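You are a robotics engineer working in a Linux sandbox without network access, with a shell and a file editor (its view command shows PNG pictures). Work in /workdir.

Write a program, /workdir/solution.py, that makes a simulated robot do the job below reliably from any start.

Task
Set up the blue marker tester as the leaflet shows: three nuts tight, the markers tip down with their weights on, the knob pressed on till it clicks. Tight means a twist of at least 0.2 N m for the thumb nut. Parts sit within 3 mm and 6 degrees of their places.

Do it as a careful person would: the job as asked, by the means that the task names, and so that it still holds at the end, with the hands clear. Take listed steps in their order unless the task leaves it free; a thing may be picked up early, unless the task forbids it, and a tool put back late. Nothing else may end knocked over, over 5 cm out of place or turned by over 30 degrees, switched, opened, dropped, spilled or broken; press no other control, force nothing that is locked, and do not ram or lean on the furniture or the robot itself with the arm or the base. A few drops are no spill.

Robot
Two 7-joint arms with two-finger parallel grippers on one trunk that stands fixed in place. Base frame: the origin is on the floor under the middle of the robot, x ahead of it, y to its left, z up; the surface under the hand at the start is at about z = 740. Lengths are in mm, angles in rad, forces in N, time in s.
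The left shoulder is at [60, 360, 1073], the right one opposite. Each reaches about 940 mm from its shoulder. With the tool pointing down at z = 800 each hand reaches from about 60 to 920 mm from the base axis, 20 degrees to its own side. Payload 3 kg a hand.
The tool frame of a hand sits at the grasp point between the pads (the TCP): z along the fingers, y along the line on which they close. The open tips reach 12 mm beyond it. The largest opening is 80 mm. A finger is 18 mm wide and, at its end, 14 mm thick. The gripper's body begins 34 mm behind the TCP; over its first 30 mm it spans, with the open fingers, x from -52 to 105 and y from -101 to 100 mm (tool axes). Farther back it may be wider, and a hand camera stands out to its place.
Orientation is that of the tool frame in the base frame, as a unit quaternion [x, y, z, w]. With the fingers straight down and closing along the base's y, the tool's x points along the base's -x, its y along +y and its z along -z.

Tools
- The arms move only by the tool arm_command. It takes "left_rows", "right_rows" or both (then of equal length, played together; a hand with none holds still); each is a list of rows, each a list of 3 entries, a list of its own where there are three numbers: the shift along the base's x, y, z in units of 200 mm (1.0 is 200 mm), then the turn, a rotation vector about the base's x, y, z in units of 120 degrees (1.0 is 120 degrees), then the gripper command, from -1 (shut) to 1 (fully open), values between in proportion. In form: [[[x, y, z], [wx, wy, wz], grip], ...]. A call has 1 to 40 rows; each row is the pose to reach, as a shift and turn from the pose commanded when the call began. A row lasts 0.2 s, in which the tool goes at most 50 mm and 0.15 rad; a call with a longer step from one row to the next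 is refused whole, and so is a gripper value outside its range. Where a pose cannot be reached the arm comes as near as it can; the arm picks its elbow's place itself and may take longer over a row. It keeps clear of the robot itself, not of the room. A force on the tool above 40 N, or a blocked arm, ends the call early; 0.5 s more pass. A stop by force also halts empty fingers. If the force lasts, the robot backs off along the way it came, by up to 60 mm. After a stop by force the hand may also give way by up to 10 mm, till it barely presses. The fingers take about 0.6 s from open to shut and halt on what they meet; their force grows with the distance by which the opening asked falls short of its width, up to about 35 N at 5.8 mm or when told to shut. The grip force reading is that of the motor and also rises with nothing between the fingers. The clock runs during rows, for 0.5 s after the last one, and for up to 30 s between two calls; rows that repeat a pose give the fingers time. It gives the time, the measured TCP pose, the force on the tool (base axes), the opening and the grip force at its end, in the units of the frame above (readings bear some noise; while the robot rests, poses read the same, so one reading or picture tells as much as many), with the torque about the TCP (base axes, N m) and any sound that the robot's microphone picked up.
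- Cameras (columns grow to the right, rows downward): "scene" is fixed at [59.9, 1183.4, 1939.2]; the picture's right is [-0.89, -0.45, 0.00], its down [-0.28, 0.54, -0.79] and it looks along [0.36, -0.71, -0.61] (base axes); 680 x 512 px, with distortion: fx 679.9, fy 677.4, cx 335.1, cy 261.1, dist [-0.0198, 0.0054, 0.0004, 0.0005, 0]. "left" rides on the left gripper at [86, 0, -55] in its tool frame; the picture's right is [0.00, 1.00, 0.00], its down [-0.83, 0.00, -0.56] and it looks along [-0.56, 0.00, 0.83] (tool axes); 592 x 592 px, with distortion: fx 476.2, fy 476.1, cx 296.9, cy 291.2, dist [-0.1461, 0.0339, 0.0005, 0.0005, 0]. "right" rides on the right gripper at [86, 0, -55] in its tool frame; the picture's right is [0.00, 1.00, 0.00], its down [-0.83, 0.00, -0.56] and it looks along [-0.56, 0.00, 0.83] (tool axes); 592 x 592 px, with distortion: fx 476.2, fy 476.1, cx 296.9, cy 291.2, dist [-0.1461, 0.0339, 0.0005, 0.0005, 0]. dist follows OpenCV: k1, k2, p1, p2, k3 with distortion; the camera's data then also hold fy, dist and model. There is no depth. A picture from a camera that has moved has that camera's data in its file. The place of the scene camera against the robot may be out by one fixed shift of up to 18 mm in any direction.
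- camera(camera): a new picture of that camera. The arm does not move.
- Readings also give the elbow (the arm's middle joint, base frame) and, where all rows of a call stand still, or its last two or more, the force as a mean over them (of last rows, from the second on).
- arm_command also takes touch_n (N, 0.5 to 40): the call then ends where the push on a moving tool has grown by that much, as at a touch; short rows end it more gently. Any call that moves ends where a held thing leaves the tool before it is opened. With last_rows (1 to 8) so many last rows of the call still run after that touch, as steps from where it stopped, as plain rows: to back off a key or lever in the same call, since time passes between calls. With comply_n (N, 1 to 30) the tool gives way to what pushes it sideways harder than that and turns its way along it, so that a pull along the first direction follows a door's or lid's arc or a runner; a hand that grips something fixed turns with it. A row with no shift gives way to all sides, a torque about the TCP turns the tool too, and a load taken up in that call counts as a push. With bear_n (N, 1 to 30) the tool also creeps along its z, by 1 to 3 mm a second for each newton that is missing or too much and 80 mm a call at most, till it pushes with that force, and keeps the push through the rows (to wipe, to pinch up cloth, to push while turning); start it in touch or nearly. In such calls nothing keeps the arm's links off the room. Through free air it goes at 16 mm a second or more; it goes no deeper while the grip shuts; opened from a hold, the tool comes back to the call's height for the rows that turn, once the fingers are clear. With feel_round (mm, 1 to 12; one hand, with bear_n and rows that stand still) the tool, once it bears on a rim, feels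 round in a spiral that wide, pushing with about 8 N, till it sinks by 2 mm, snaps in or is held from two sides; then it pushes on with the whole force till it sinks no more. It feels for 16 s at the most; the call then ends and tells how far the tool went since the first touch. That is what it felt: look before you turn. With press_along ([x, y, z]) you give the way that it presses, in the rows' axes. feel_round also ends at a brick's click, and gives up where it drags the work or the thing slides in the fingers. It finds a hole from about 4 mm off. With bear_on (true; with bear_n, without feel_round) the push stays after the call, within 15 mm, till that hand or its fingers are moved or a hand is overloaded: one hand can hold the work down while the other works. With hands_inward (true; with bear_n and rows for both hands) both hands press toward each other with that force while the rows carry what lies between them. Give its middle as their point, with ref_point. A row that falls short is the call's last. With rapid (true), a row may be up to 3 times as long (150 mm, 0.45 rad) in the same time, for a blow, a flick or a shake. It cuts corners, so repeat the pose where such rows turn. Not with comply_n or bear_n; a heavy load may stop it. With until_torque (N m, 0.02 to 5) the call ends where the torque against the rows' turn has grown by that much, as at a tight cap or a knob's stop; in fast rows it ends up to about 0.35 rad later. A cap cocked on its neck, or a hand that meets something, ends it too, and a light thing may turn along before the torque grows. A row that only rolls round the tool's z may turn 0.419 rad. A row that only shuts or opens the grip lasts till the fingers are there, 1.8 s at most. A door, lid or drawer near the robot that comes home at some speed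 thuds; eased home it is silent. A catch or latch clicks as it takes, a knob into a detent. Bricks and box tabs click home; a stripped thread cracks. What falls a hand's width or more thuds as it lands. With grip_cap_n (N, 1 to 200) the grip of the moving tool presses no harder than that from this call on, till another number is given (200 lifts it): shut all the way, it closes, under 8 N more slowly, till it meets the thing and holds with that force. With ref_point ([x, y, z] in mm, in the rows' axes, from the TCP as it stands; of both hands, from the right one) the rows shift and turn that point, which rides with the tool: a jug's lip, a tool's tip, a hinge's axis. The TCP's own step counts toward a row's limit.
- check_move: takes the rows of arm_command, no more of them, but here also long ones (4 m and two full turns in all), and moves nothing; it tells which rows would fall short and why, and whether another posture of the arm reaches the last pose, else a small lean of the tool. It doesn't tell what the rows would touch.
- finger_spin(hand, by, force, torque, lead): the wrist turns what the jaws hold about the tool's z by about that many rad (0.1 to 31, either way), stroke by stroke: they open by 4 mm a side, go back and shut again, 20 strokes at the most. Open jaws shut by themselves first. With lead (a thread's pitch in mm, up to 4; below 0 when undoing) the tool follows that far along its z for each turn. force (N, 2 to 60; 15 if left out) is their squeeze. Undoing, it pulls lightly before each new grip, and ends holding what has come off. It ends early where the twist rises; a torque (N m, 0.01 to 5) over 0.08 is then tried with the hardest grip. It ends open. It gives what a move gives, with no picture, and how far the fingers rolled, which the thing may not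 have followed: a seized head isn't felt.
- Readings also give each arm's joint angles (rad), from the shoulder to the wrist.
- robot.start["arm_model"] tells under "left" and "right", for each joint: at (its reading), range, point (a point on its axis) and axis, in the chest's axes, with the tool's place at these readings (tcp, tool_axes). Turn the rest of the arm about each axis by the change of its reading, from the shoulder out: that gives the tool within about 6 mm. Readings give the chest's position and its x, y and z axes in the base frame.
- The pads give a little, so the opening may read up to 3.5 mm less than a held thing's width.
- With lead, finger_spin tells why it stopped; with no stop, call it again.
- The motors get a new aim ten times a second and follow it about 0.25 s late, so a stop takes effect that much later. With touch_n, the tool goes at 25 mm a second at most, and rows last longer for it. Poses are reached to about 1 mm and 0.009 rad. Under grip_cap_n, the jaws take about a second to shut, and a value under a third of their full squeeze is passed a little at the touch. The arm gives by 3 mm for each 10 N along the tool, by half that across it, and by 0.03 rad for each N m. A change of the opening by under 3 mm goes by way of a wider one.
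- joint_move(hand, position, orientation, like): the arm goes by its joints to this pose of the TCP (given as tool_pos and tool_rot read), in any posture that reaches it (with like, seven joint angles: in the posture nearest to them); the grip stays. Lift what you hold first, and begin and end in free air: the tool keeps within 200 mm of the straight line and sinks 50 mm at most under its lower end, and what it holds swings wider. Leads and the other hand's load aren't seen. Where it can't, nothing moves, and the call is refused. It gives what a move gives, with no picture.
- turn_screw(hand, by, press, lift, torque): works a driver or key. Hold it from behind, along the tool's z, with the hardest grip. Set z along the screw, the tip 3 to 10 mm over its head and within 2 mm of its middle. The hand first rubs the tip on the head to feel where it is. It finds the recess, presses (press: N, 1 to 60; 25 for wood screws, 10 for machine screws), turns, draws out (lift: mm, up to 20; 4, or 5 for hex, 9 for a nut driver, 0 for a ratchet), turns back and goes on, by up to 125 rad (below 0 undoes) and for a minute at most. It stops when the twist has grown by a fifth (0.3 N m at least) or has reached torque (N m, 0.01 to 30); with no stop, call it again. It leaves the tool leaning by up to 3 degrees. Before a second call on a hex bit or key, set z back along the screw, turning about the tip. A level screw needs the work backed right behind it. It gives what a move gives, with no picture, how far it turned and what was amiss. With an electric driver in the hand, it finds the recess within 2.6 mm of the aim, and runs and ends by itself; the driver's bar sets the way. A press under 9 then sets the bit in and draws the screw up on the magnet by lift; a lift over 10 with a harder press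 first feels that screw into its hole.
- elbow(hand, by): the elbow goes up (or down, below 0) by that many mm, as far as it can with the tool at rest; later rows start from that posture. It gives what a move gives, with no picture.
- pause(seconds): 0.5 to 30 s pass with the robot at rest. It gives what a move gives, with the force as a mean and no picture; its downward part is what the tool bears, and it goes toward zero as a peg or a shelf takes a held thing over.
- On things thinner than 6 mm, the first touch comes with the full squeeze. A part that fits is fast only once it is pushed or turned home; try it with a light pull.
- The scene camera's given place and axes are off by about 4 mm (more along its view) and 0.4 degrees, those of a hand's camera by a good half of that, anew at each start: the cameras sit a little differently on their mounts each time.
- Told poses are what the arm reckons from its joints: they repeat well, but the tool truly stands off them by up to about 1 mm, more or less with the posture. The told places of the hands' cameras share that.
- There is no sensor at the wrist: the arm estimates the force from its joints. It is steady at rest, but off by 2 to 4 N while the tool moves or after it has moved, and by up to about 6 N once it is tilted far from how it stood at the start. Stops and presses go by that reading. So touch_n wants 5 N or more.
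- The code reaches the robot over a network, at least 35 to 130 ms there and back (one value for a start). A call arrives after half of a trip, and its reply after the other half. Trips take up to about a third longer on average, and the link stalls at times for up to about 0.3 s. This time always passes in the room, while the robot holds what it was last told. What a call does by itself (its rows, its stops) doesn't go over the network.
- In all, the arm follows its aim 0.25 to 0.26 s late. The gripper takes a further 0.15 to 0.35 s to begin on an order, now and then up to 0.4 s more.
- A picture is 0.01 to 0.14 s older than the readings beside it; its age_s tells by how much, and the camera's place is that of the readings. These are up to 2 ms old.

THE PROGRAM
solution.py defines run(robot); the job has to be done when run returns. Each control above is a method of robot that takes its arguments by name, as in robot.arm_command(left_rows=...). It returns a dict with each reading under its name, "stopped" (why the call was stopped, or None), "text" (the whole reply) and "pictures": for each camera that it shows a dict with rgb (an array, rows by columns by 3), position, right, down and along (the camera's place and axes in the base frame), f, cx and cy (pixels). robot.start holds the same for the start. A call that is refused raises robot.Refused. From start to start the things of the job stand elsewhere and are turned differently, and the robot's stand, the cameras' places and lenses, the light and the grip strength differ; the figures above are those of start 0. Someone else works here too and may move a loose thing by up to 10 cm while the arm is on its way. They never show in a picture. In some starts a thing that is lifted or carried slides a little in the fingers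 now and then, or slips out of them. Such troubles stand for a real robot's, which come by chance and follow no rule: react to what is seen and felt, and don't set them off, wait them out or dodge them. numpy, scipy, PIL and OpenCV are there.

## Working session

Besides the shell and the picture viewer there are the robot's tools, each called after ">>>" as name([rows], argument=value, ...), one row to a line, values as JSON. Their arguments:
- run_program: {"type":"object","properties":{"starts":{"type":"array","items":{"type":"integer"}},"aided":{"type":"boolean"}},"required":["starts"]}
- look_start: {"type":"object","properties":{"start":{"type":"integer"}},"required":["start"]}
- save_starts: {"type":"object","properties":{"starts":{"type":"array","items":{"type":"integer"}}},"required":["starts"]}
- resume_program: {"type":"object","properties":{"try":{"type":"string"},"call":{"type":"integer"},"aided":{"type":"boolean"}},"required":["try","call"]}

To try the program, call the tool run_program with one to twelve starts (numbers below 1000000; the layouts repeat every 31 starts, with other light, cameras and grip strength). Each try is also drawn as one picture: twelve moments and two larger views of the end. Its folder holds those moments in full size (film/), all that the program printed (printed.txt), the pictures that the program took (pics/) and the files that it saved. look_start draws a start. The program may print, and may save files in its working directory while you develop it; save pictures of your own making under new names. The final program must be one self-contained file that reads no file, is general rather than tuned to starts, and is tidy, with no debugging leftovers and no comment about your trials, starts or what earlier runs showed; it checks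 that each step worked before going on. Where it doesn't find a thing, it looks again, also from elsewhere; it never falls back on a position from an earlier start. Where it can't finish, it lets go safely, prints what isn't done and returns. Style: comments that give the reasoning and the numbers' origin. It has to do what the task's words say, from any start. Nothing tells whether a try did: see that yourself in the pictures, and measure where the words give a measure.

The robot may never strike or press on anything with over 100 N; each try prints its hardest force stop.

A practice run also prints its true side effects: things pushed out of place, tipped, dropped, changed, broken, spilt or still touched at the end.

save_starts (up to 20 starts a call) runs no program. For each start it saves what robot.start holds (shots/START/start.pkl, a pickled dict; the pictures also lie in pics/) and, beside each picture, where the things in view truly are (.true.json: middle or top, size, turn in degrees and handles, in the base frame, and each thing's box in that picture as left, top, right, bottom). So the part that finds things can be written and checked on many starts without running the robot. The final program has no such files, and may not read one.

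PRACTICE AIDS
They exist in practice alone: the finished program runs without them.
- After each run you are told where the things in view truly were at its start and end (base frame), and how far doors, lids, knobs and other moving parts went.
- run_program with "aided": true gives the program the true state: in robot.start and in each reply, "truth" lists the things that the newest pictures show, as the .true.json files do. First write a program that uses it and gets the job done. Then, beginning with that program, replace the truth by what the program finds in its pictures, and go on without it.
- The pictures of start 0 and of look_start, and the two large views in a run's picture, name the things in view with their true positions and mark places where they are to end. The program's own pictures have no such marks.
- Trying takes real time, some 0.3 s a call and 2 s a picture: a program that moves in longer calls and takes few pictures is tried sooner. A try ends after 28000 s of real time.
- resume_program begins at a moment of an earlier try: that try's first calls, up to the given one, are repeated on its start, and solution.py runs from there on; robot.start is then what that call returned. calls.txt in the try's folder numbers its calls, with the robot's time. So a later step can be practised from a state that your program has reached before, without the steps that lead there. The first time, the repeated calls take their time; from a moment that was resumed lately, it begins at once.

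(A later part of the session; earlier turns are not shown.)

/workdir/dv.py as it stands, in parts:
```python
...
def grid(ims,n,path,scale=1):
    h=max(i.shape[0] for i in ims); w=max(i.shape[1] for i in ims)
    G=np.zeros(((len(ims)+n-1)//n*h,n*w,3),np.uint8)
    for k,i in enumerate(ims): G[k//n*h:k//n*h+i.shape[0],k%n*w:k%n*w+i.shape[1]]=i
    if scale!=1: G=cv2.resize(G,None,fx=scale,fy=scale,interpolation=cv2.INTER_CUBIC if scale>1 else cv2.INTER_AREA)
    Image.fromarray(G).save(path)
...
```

>>> run_program(starts=[0,1,2,3,4,5,6,7], aided=true)

```text
start 0: the program ran to its end; ended at 44 s after 36 calls; force stops 0; side effects: none; picture: runs/012_start0/film.png
truly, at the start (base frame, mm): thrust ring middle [668.0, 43.0, 752.0], turned -63.0 degrees; test disc middle [808.0, -327.0, 750.0], turned -86.0 degrees; pillar middle [770.0, 166.0, 785.0], turned -90.0 degrees; pillar middle [770.0, 120.0, 785.0], turned -90.0 degrees; bridge bar middle [535.0, -362.0, 745.0], turned 176.0 degrees; guide bush middle [555.0, -91.0, 755.0], turned 113.0 degrees; test marker middle [820.0, 118.0, 820.0], turned -90.0 degrees; load weight middle [877.0, 276.0, 754.0], turned 167.0 degrees; guide bush middle [815.0, 253.0, 755.0], turned 31.0 degrees; test marker middle [820.0, 72.0, 820.0], turned -90.0 degrees; load weight middle [604.0, 79.0, 764.0], turned -172.0 degrees; guide bush middle [553.0, 95.0, 755.0], turned 77.0 degrees; test marker middle [818.0, 166.0, 820.0], turned -90.0 degrees; load weight middle [509.0, -23.0, 754.0], turned -52.0 degrees; thumb nut middle [595.0, 21.0, 747.0], turned -7.0 degrees; thumb nut middle [611.0, -179.0, 747.0], turned 131.0 degrees
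truly, at the end (base frame, mm): test disc middle [808.0, -327.0, 750.0], turned -86.0 degrees; pillar middle [770.0, 166.0, 785.0], turned -90.0 degrees; pillar middle [770.0, 120.0, 785.0], turned -90.0 degrees; bridge bar middle [535.0, -362.0, 745.0], turned 176.0 degrees; guide bush middle [555.0, -91.0, 755.0], turned 113.0 degrees; test marker middle [820.0, 118.0, 820.0], turned -90.0 degrees; load weight middle [877.0, 276.0, 754.0], turned 167.0 degrees; guide bush middle [815.0, 253.0, 755.0], turned 31.0 degrees; test marker middle [820.0, 72.0, 820.0], turned -90.0 degrees; guide bush middle [553.0, 95.0, 755.0], turned 77.0 degrees; test marker middle [818.0, 166.0, 820.0], turned -90.0 degrees; load weight middle [509.0, -23.0, 754.0], turned -52.0 degrees; thumb nut middle [611.0, -179.0, 747.0], turned 131.0 degrees; thumb nut middle [473.0, 112.0, 747.0], turned -21.0 degrees; speed knob middle [470.0, -270.0, 749.0], turned 6.0 degrees; ink core middle [640.0, -454.0, 794.0], turned -90.0 degrees

start 1: the program ran to its end; ended at 53 s after 32 calls; force stops 0; side effects: none; picture: runs/012_start1/film.png
truly, at the start (base frame, mm): thrust ring middle [403.0, -67.0, 745.0], turned 109.0 degrees; test disc middle [728.0, -357.0, 750.0], turned -2.0 degrees; pillar middle [720.0, 116.0, 785.0], turned -90.0 degrees; pillar middle [720.0, 70.0, 785.0], turned -90.0 degrees; bridge bar middle [526.0, -189.0, 745.0], turned -86.0 degrees; guide bush middle [526.0, -6.0, 755.0], turned -177.0 degrees; test marker middle [770.0, 68.0, 820.0], turned -90.0 degrees; load weight middle [514.0, -167.0, 764.0], turned -104.0 degrees; guide bush middle [606.0, -117.0, 755.0], turned 162.0 degrees; test marker middle [770.0, 22.0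, 820.0], turned -90.0 degrees; load weight middle [426.0, 176.0, 754.0], turned 48.0 degrees; guide bush middle [439.0, -250.0, 755.0], turned 178.0 degrees; test marker middle [768.0, 116.0, 820.0], turned -90.0 degrees; load weight middle [752.0, 197.0, 754.0], turned -96.0 degrees; thumb nut middle [492.0, 80.0, 747.0], turned -96.0 degrees; thumb nut middle [706.0, 8.0, 757.0], turned 129.0 degrees
truly, at the end (base frame, mm): thrust ring middle [403.0, -67.0, 745.0], turned 109.0 degrees; test disc middle [728.0, -357.0, 750.0], turned -2.0 degrees; pillar middle [720.0, 116.0, 785.0], turned -90.0 degrees; pillar middle [720.0, 70.0, 785.0], turned -90.0 degrees; bridge bar middle [526.0, -189.0, 745.0], turned -86.0 degrees; guide bush middle [526.0, -6.0, 755.0], turned -177.0 degrees; test marker middle [770.0, 68.0, 820.0], turned -90.0 degrees; load weight middle [514.0, -167.0, 764.0], turned -104.0 degrees; guide bush middle [606.0, -117.0, 755.0], turned 162.0 degrees; test marker middle [770.0, 22.0, 820.0], turned -90.0 degrees; load weight middle [426.0, 176.0, 754.0], turned 48.0 degrees; guide bush middle [439.0, -250.0, 755.0], turned 178.0 degrees; test marker middle [768.0, 116.0, 820.0], turned -90.0 degrees; load weight middle [752.0, 197.0, 754.0], turned -96.0 degrees; thumb nut middle [492.0, 80.0, 747.0], turned -96.0 degrees; thumb nut middle [706.0, 8.0, 757.0], turned 129.0 degrees

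start 2: the program ran to its end; ended at 47 s after 28 calls; force stops 0; side effects: none; picture: runs/012_start2/film.png
truly, at the start (base frame, mm): thrust ring middle [597.0, -195.0, 745.0], turned -85.0 degrees; test disc middle [724.0, -423.0, 750.0], turned 173.0 degrees; pillar middle [734.0, 15.0, 785.0], turned -91.0 degrees; pillar middle [734.0, -31.0, 785.0], turned -91.0 degrees; bridge bar middle [458.0, -334.0, 745.0], turned 113.0 degrees; guide bush middle [609.0, -12.0, 765.0], turned -49.0 degrees; test marker middle [784.0, -33.0, 820.0], turned -91.0 degrees; load weight middle [426.0, -129.0, 754.0], turned -37.0 degrees; guide bush middle [439.0, -327.0, 765.0], turned 134.0 degrees; test marker middle [783.0, -79.0, 820.0], turned -91.0 degrees; load weight middle [512.0, -12.0, 754.0], turned -163.0 degrees; guide bush middle [617.0, 112.0, 755.0], turned 50.0 degrees; test marker middle [783.0, 14.0, 820.0], turned -91.0 degrees; load weight middle [546.0, -376.0, 754.0], turned -8.0 degrees; thumb nut middle [560.0, -304.0, 747.0], turned -150.0 degrees; thumb nut middle [494.0, -194.0, 747.0], turned 170.0 degrees
truly, at the end (base frame, mm): thrust ring middle [597.0, -195.0, 745.0], turned -85.0 degrees; pillar middle [734.0, 15.0, 785.0], turned -91.0 degrees; pillar middle [734.0, -31.0, 785.0], turned -91.0 degrees; bridge bar middle [458.0, -334.0, 745.0], turned 113.0 degrees; guide bush middle [609.0, -12.0, 765.0], turned -49.0 degrees; test marker middle [784.0, -33.0, 820.0], turned -91.0 degrees; load weight middle [426.0, -129.0, 754.0], turned -37.0 degrees; test marker middle [783.0, -79.0, 820.0], turned -91.0 degrees; load weight middle [512.0, -12.0, 754.0], turned -163.0 degrees; guide bush middle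 [617.0, 112.0, 755.0], turned 50.0 degrees; test marker middle [783.0, 14.0, 820.0], turned -91.0 degrees; load weight middle [546.0, -376.0, 754.0], turned -8.0 degrees; thumb nut middle [560.0, -304.0, 747.0], turned -150.0 degrees; thumb nut middle [543.0, -174.0, 747.0], turned -33.0 degrees; speed knob middle [504.0, -567.0, 749.0], turned 105.0 degrees; parts board middle [684.0, -30.0, 769.0], turned -91.0 degrees
['right hand out of reach, approached as far as the arm can: row 25 (row 25: joint 4, 7 at its end (1 is at the shoulder); short by 8.0 mm and 0.122 rad']

start 3: the program ran to its end; ended at 58 s after 40 calls; force stops 0; side effects: none; picture: runs/012_start3/film.png
truly, at the start (base frame, mm): thrust ring middle [848.0, 254.0, 745.0], turned -127.0 degrees; test disc middle [689.0, -320.0, 750.0], turned -29.0 degrees; pillar middle [725.0, 163.0, 785.0], turned -89.0 degrees; pillar middle [726.0, 117.0, 785.0], turned -89.0 degrees; bridge bar middle [567.0, -105.0, 745.0], turned -88.0 degrees; guide bush middle [754.0, 257.0, 755.0], turned 50.0 degrees; test marker middle [776.0, 117.0, 820.0], turned -89.0 degrees; load weight middle [644.0, 290.0, 754.0], turned -103.0 degrees; guide bush middle [513.0, -123.0, 753.0], turned 98.0 degrees; test marker middle [777.0, 71.0, 820.0], turned -89.0 degrees; load weight middle [429.0, 24.0, 754.0], turned 102.0 degrees; guide bush middle [634.0, 220.0, 753.0], turned -5.0 degrees; test marker middle [773.0, 164.0, 820.0], turned -89.0 degrees; load weight middle [584.0, 175.0, 764.0], turned 61.0 degrees; thumb nut middle [437.0, 98.0, 747.0], turned 2.0 degrees; thumb nut middle [591.0, -19.0, 752.0], turned 137.0 degrees
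truly, at the end (base frame, mm): thrust ring middle [848.0, 254.0, 745.0], turned -127.0 degrees; test disc middle [689.0, -320.0, 750.0], turned -29.0 degrees; pillar middle [725.0, 163.0, 785.0], turned -89.0 degrees; pillar middle [726.0, 117.0, 785.0], turned -89.0 degrees; bridge bar middle [567.0, -105.0, 745.0], turned -88.0 degrees; guide bush middle [754.0, 257.0, 755.0], turned 50.0 degrees; test marker middle [776.0, 117.0, 820.0], turned -89.0 degrees; load weight middle [644.0, 290.0, 754.0], turned -103.0 degrees; guide bush middle [513.0, -123.0, 753.0], turned 98.0 degrees; test marker middle [777.0, 71.0, 820.0], turned -89.0 degrees; load weight middle [429.0, 24.0, 754.0], turned 102.0 degrees; guide bush middle [634.0, 220.0, 753.0], turned -5.0 degrees; test marker middle [773.0, 164.0, 820.0], turned -89.0 degrees; load weight middle [584.0, 175.0, 764.0], turned 61.0 degrees; thumb nut middle [437.0, 98.0, 747.0], turned 2.0 degrees; thumb nut middle [591.0, -19.0, 752.0], turned 137.0 degrees

start 4: the program ran to its end; ended at 42 s after 32 calls; force stops 0; side effects: none; picture: runs/012_start4/film.png
truly, at the start (base frame, mm): thrust ring middle [939.0, 262.0, 745.0], turned 51.0 degrees; test disc middle [679.0, -231.0, 750.0], turned 72.0 degrees; pillar middle [720.0, 266.0, 785.0], turned -90.0 degrees; pillar middle [720.0, 220.0, 785.0], turned -90.0 degrees; bridge bar middle [541.0, 7.0, 745.0], turned -90.0 degrees; guide bush middle [549.0, 182.0, 765.0], turned -121.0 degrees; test marker middle [770.0, 218.0, 820.0], turned -90.0 degrees; load weight middle [606.0, 100.0, 754.0], turned 146.0 degrees; guide bush middle [723.0, 158.0, 765.0], turned 28.0 degrees; test marker middle [770.0, 172.0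, 820.0], turned -90.0 degrees; load weight middle [424.0, 49.0, 754.0], turned 10.0 degrees; guide bush middle [404.0, 129.0, 755.0], turned -73.0 degrees; test marker middle [768.0, 266.0, 820.0], turned -90.0 degrees; load weight middle [486.0, 51.0, 754.0], turned -48.0 degrees; thumb nut middle [437.0, 242.0, 747.0], turned 89.0 degrees; thumb nut middle [605.0, 47.0, 747.0], turned -34.0 degrees
truly, at the end (base frame, mm): thrust ring middle [939.0, 262.0, 745.0], turned 51.0 degrees; test disc middle [679.0, -231.0, 750.0], turned 72.0 degrees; pillar middle [720.0, 266.0, 785.0], turned -90.0 degrees; pillar middle [720.0, 220.0, 785.0], turned -90.0 degrees; bridge bar middle [541.0, 7.0, 745.0], turned -90.0 degrees; guide bush middle [549.0, 182.0, 765.0], turned -121.0 degrees; test marker middle [770.0, 218.0, 820.0], turned -90.0 degrees; load weight middle [606.0, 100.0, 754.0], turned 146.0 degrees; guide bush middle [723.0, 158.0, 765.0], turned 28.0 degrees; test marker middle [770.0, 172.0, 820.0], turned -90.0 degrees; load weight middle [424.0, 49.0, 754.0], turned 10.0 degrees; guide bush middle [404.0, 129.0, 755.0], turned -73.0 degrees; test marker middle [768.0, 266.0, 820.0], turned -90.0 degrees; load weight middle [486.0, 51.0, 754.0], turned -48.0 degrees; thumb nut middle [437.0, 242.0, 747.0], turned 89.0 degrees; thumb nut middle [605.0, 47.0, 747.0], turned -34.0 degrees

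start 5: the program ran to its end; ended at 59 s after 36 calls; force stops 0; side effects: none; picture: runs/012_start5/film.png
truly, at the start (base frame, mm): thrust ring middle [566.0, -204.0, 745.0], turned -77.0 degrees; test disc middle [669.0, -393.0, 750.0], turned 173.0 degrees; pillar middle [720.0, 66.0, 785.0], turned -90.0 degrees; pillar middle [720.0, 20.0, 785.0], turned -90.0 degrees; bridge bar middle [430.0, -155.0, 745.0], turned -105.0 degrees; guide bush middle [798.0, -188.0, 755.0], turned -80.0 degrees; test marker middle [770.0, 19.0, 820.0], turned -90.0 degrees; load weight middle [531.0, -128.0, 754.0], turned 88.0 degrees; guide bush middle [573.0, 151.0, 755.0], turned 129.0 degrees; test marker middle [770.0, -27.0, 820.0], turned -90.0 degrees; load weight middle [641.0, -14.0, 764.0], turned 38.0 degrees; guide bush middle [501.0, -6.0, 755.0], turned -13.0 degrees; test marker middle [768.0, 66.0, 820.0], turned -90.0 degrees; load weight middle [631.0, 132.0, 754.0], turned 14.0 degrees; thumb nut middle [714.0, 152.0, 747.0], turned -51.0 degrees; thumb nut middle [431.0, -96.0, 757.0], turned -5.0 degrees
truly, at the end (base frame, mm): thrust ring middle [566.0, -204.0, 745.0], turned -77.0 degrees; test disc middle [669.0, -393.0, 750.0], turned 173.0 degrees; pillar middle [720.0, 66.0, 785.0], turned -90.0 degrees; pillar middle [720.0, 20.0, 785.0], turned -90.0 degrees; bridge bar middle [430.0, -155.0, 745.0], turned -105.0 degrees; guide bush middle [798.0, -188.0, 755.0], turned -80.0 degrees; test marker middle [770.0, 19.0, 820.0], turned -90.0 degrees; load weight middle [531.0, -128.0, 754.0], turned 88.0 degrees; guide bush middle [573.0, 151.0, 755.0], turned 129.0 degrees; test marker middle [770.0, -27.0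, 820.0], turned -90.0 degrees; load weight middle [641.0, -14.0, 764.0], turned 38.0 degrees; guide bush middle [501.0, -6.0, 755.0], turned -13.0 degrees; test marker middle [768.0, 66.0, 820.0], turned -90.0 degrees; load weight middle [631.0, 132.0, 754.0], turned 14.0 degrees; thumb nut middle [714.0, 152.0, 747.0], turned -51.0 degrees; thumb nut middle [431.0, -96.0, 757.0], turned -5.0 degrees

start 6: the program ran to its end; ended at 46 s after 36 calls; force stops 0; side effects: none; picture: runs/012_start6/film.png
truly, at the start (base frame, mm): thrust ring middle [627.0, 2.0, 752.0], turned -111.0 degrees; test disc middle [715.0, -320.0, 750.0], turned 21.0 degrees; pillar middle [770.0, 166.0, 785.0], turned -90.0 degrees; pillar middle [770.0, 120.0, 785.0], turned -90.0 degrees; bridge bar middle [599.0, -75.0, 745.0], turned -93.0 degrees; guide bush middle [486.0, 3.0, 755.0], turned 37.0 degrees; test marker middle [820.0, 122.0, 820.0], turned -90.0 degrees; load weight middle [723.0, 39.0, 760.0], turned -90.0 degrees; guide bush middle [729.0, 240.0, 755.0], turned -40.0 degrees; test marker middle [820.0, 74.0, 820.0], turned -90.0 degrees; load weight middle [532.0, 99.0, 754.0], turned 142.0 degrees; guide bush middle [556.0, 70.0, 753.0], turned -87.0 degrees; test marker middle [819.0, 167.0, 820.0], turned -90.0 degrees; load weight middle [514.0, -89.0, 754.0], turned 168.0 degrees; thumb nut middle [679.0, 277.0, 747.0], turned -11.0 degrees; thumb nut middle [580.0, 157.0, 753.0], turned 87.0 degrees
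truly, at the end (base frame, mm): thrust ring middle [627.0, 2.0, 752.0], turned -111.0 degrees; test disc middle [715.0, -320.0, 750.0], turned 21.0 degrees; pillar middle [770.0, 166.0, 785.0], turned -90.0 degrees; pillar middle [770.0, 120.0, 785.0], turned -90.0 degrees; bridge bar middle [599.0, -75.0, 745.0], turned -93.0 degrees; guide bush middle [486.0, 3.0, 755.0], turned 37.0 degrees; test marker middle [820.0, 122.0, 820.0], turned -90.0 degrees; load weight middle [723.0, 39.0, 760.0], turned -90.0 degrees; guide bush middle [729.0, 240.0, 755.0], turned -40.0 degrees; test marker middle [820.0, 74.0, 820.0], turned -90.0 degrees; load weight middle [532.0, 99.0, 754.0], turned 142.0 degrees; guide bush middle [556.0, 70.0, 753.0], turned -87.0 degrees; test marker middle [819.0, 167.0, 820.0], turned -90.0 degrees; load weight middle [514.0, -89.0, 754.0], turned 168.0 degrees; thumb nut middle [679.0, 277.0, 747.0], turned -11.0 degrees; thumb nut middle [580.0, 157.0, 753.0], turned 87.0 degrees

start 7: the program ran to its end; ended at 42 s after 32 calls; force stops 0; side effects: none; picture: runs/012_start7/film.png
truly, at the start (base frame, mm): thrust ring middle [599.0, 84.0, 755.0], turned 105.0 degrees; test disc middle [628.0, -305.0, 750.0], turned 69.0 degrees; pillar middle [720.0, 166.0, 785.0], turned -90.0 degrees; pillar middle [720.0, 120.0, 785.0], turned -90.0 degrees; bridge bar middle [560.0, -90.0, 745.0], turned -90.0 degrees; guide bush middle [442.0, 5.0, 755.0], turned -76.0 degrees; test marker middle [770.0, 119.0, 820.0], turned -90.0 degrees; load weight middle [582.0, 253.0, 754.0], turned -93.0 degrees; guide bush middle [714.0, 260.0, 755.0], turned -168.0 degrees; test marker middle [770.0, 73.0, 820.0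], turned -90.0 degrees; load weight middle [858.0, 187.0, 754.0], turned 74.0 degrees; guide bush middle [794.0, 37.0, 755.0], turned -22.0 degrees; test marker middle [768.0, 166.0, 820.0], turned -90.0 degrees; load weight middle [602.0, -154.0, 754.0], turned 140.0 degrees; thumb nut middle [488.0, -116.0, 747.0], turned -174.0 degrees; thumb nut middle [593.0, -65.0, 747.0], turned 2.0 degrees
truly, at the end (base frame, mm): test disc middle [628.0, -305.0, 750.0], turned 69.0 degrees; pillar middle [720.0, 166.0, 785.0], turned -90.0 degrees; pillar middle [720.0, 120.0, 785.0], turned -90.0 degrees; bridge bar middle [560.0, -90.0, 745.0], turned -90.0 degrees; guide bush middle [442.0, 5.0, 755.0], turned -76.0 degrees; test marker middle [770.0, 119.0, 820.0], turned -90.0 degrees; guide bush middle [714.0, 260.0, 755.0], turned -168.0 degrees; test marker middle [770.0, 73.0, 820.0], turned -90.0 degrees; load weight middle [858.0, 187.0, 754.0], turned 74.0 degrees; guide bush middle [794.0, 37.0, 755.0], turned -22.0 degrees; test marker middle [768.0, 166.0, 820.0], turned -90.0 degrees; load weight middle [602.0, -154.0, 754.0], turned 140.0 degrees; thumb nut middle [488.0, -116.0, 747.0], turned -174.0 degrees; thumb nut middle [593.0, -65.0, 747.0], turned 2.0 degrees; thumb nut middle [484.0, 80.0, 747.0], turned -171.0 degrees; speed knob middle [761.0, -260.0, 749.0], turned -161.0 degrees
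```

```bash
cd /workdir; python3 -c "
from dv import *
S=pickle.load(open('runs/012_start6/data.pkl','rb'))
grid([s['pic']['rgb'][::-1,::-1] for s in S[:12]],4,'v/m.png',0.8)"
```

```text
(no output)
```

View /workdir/v/m.png

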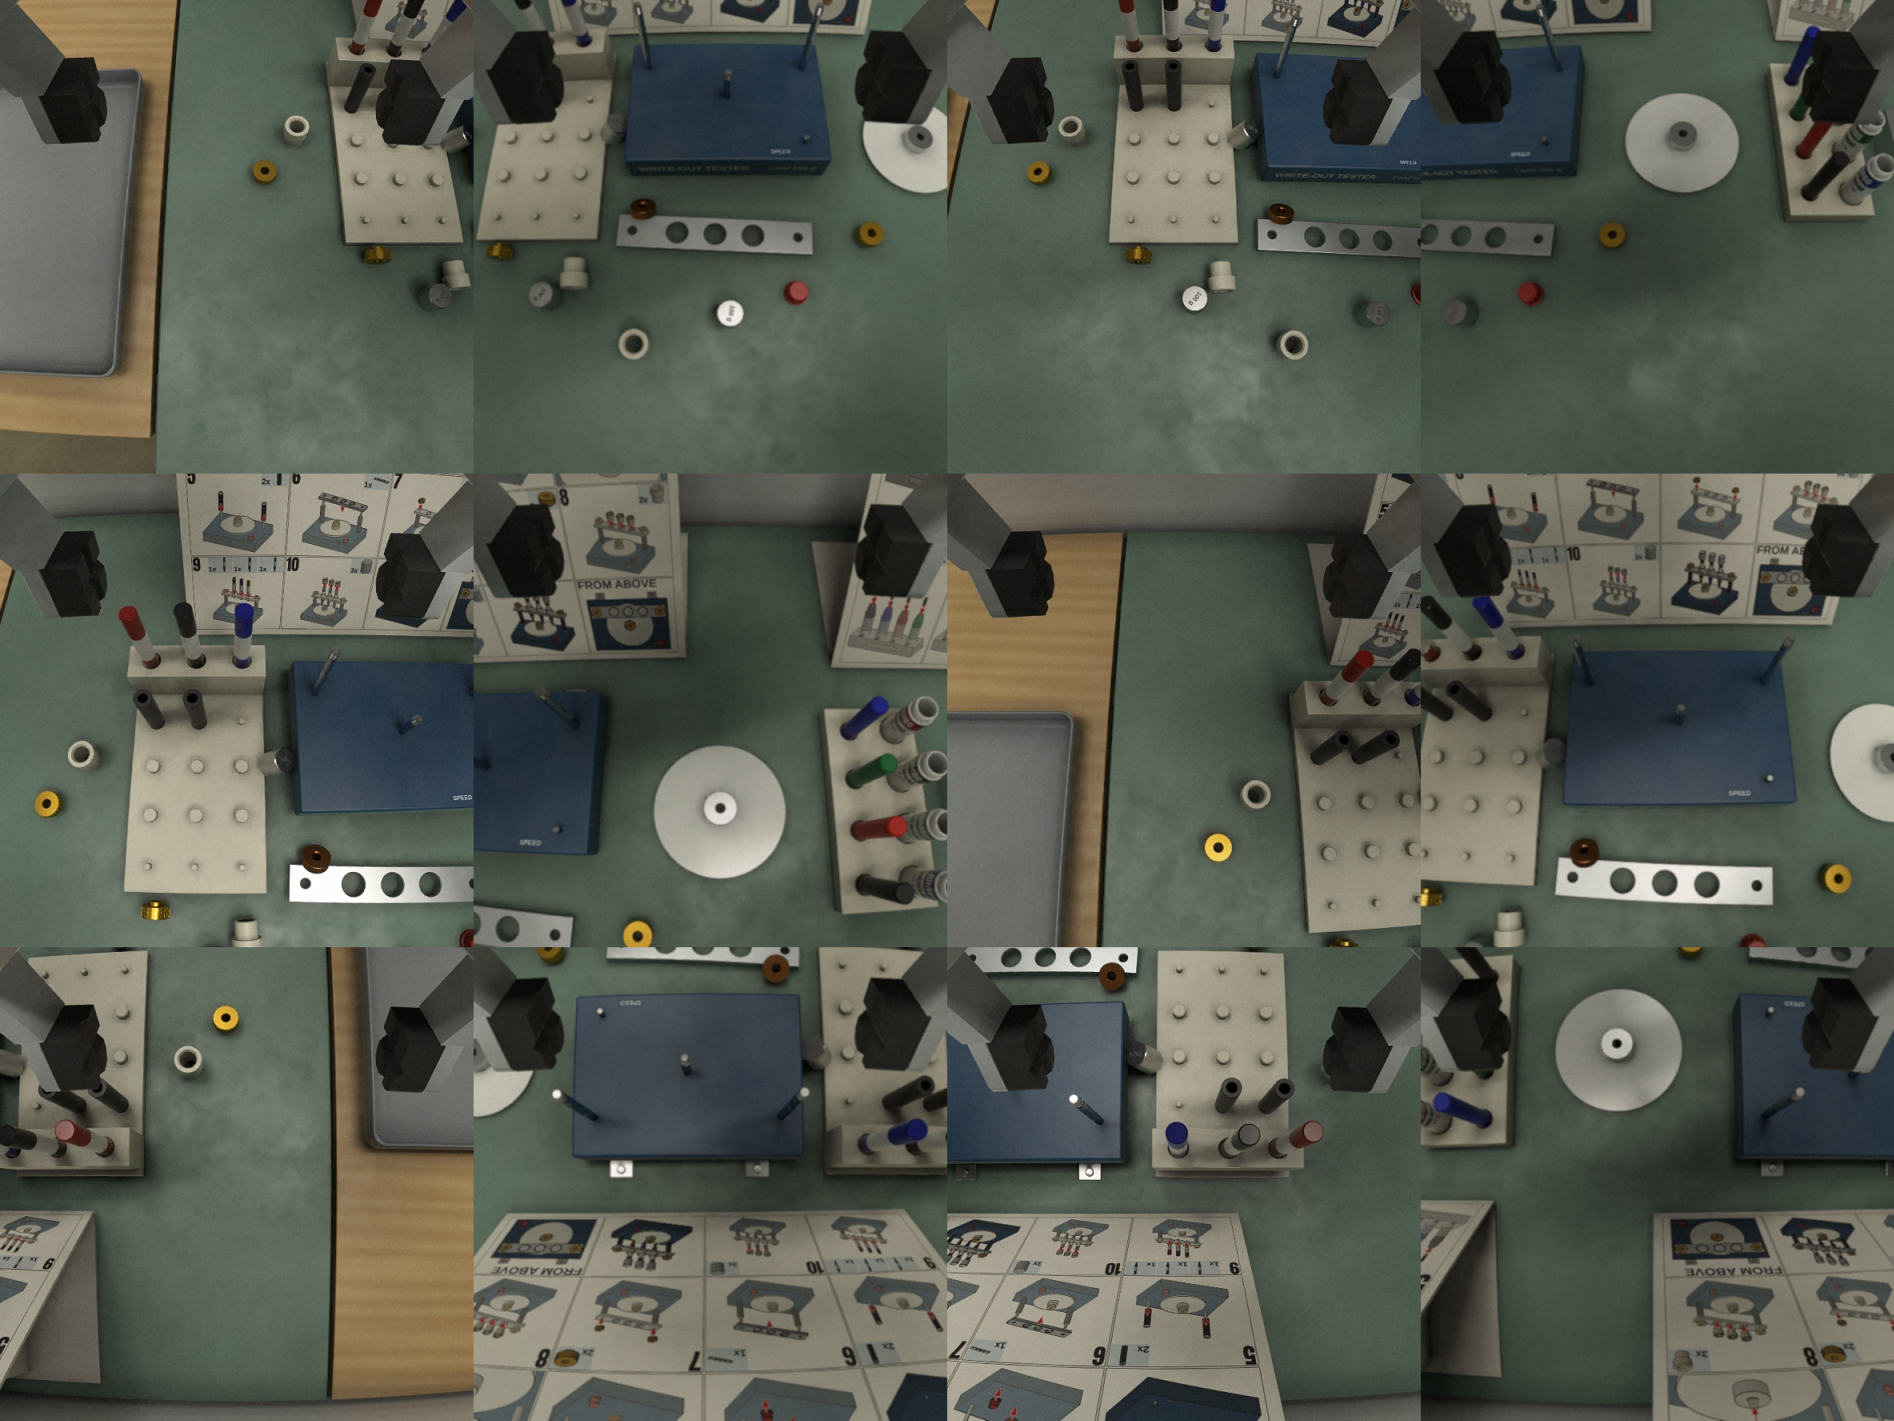

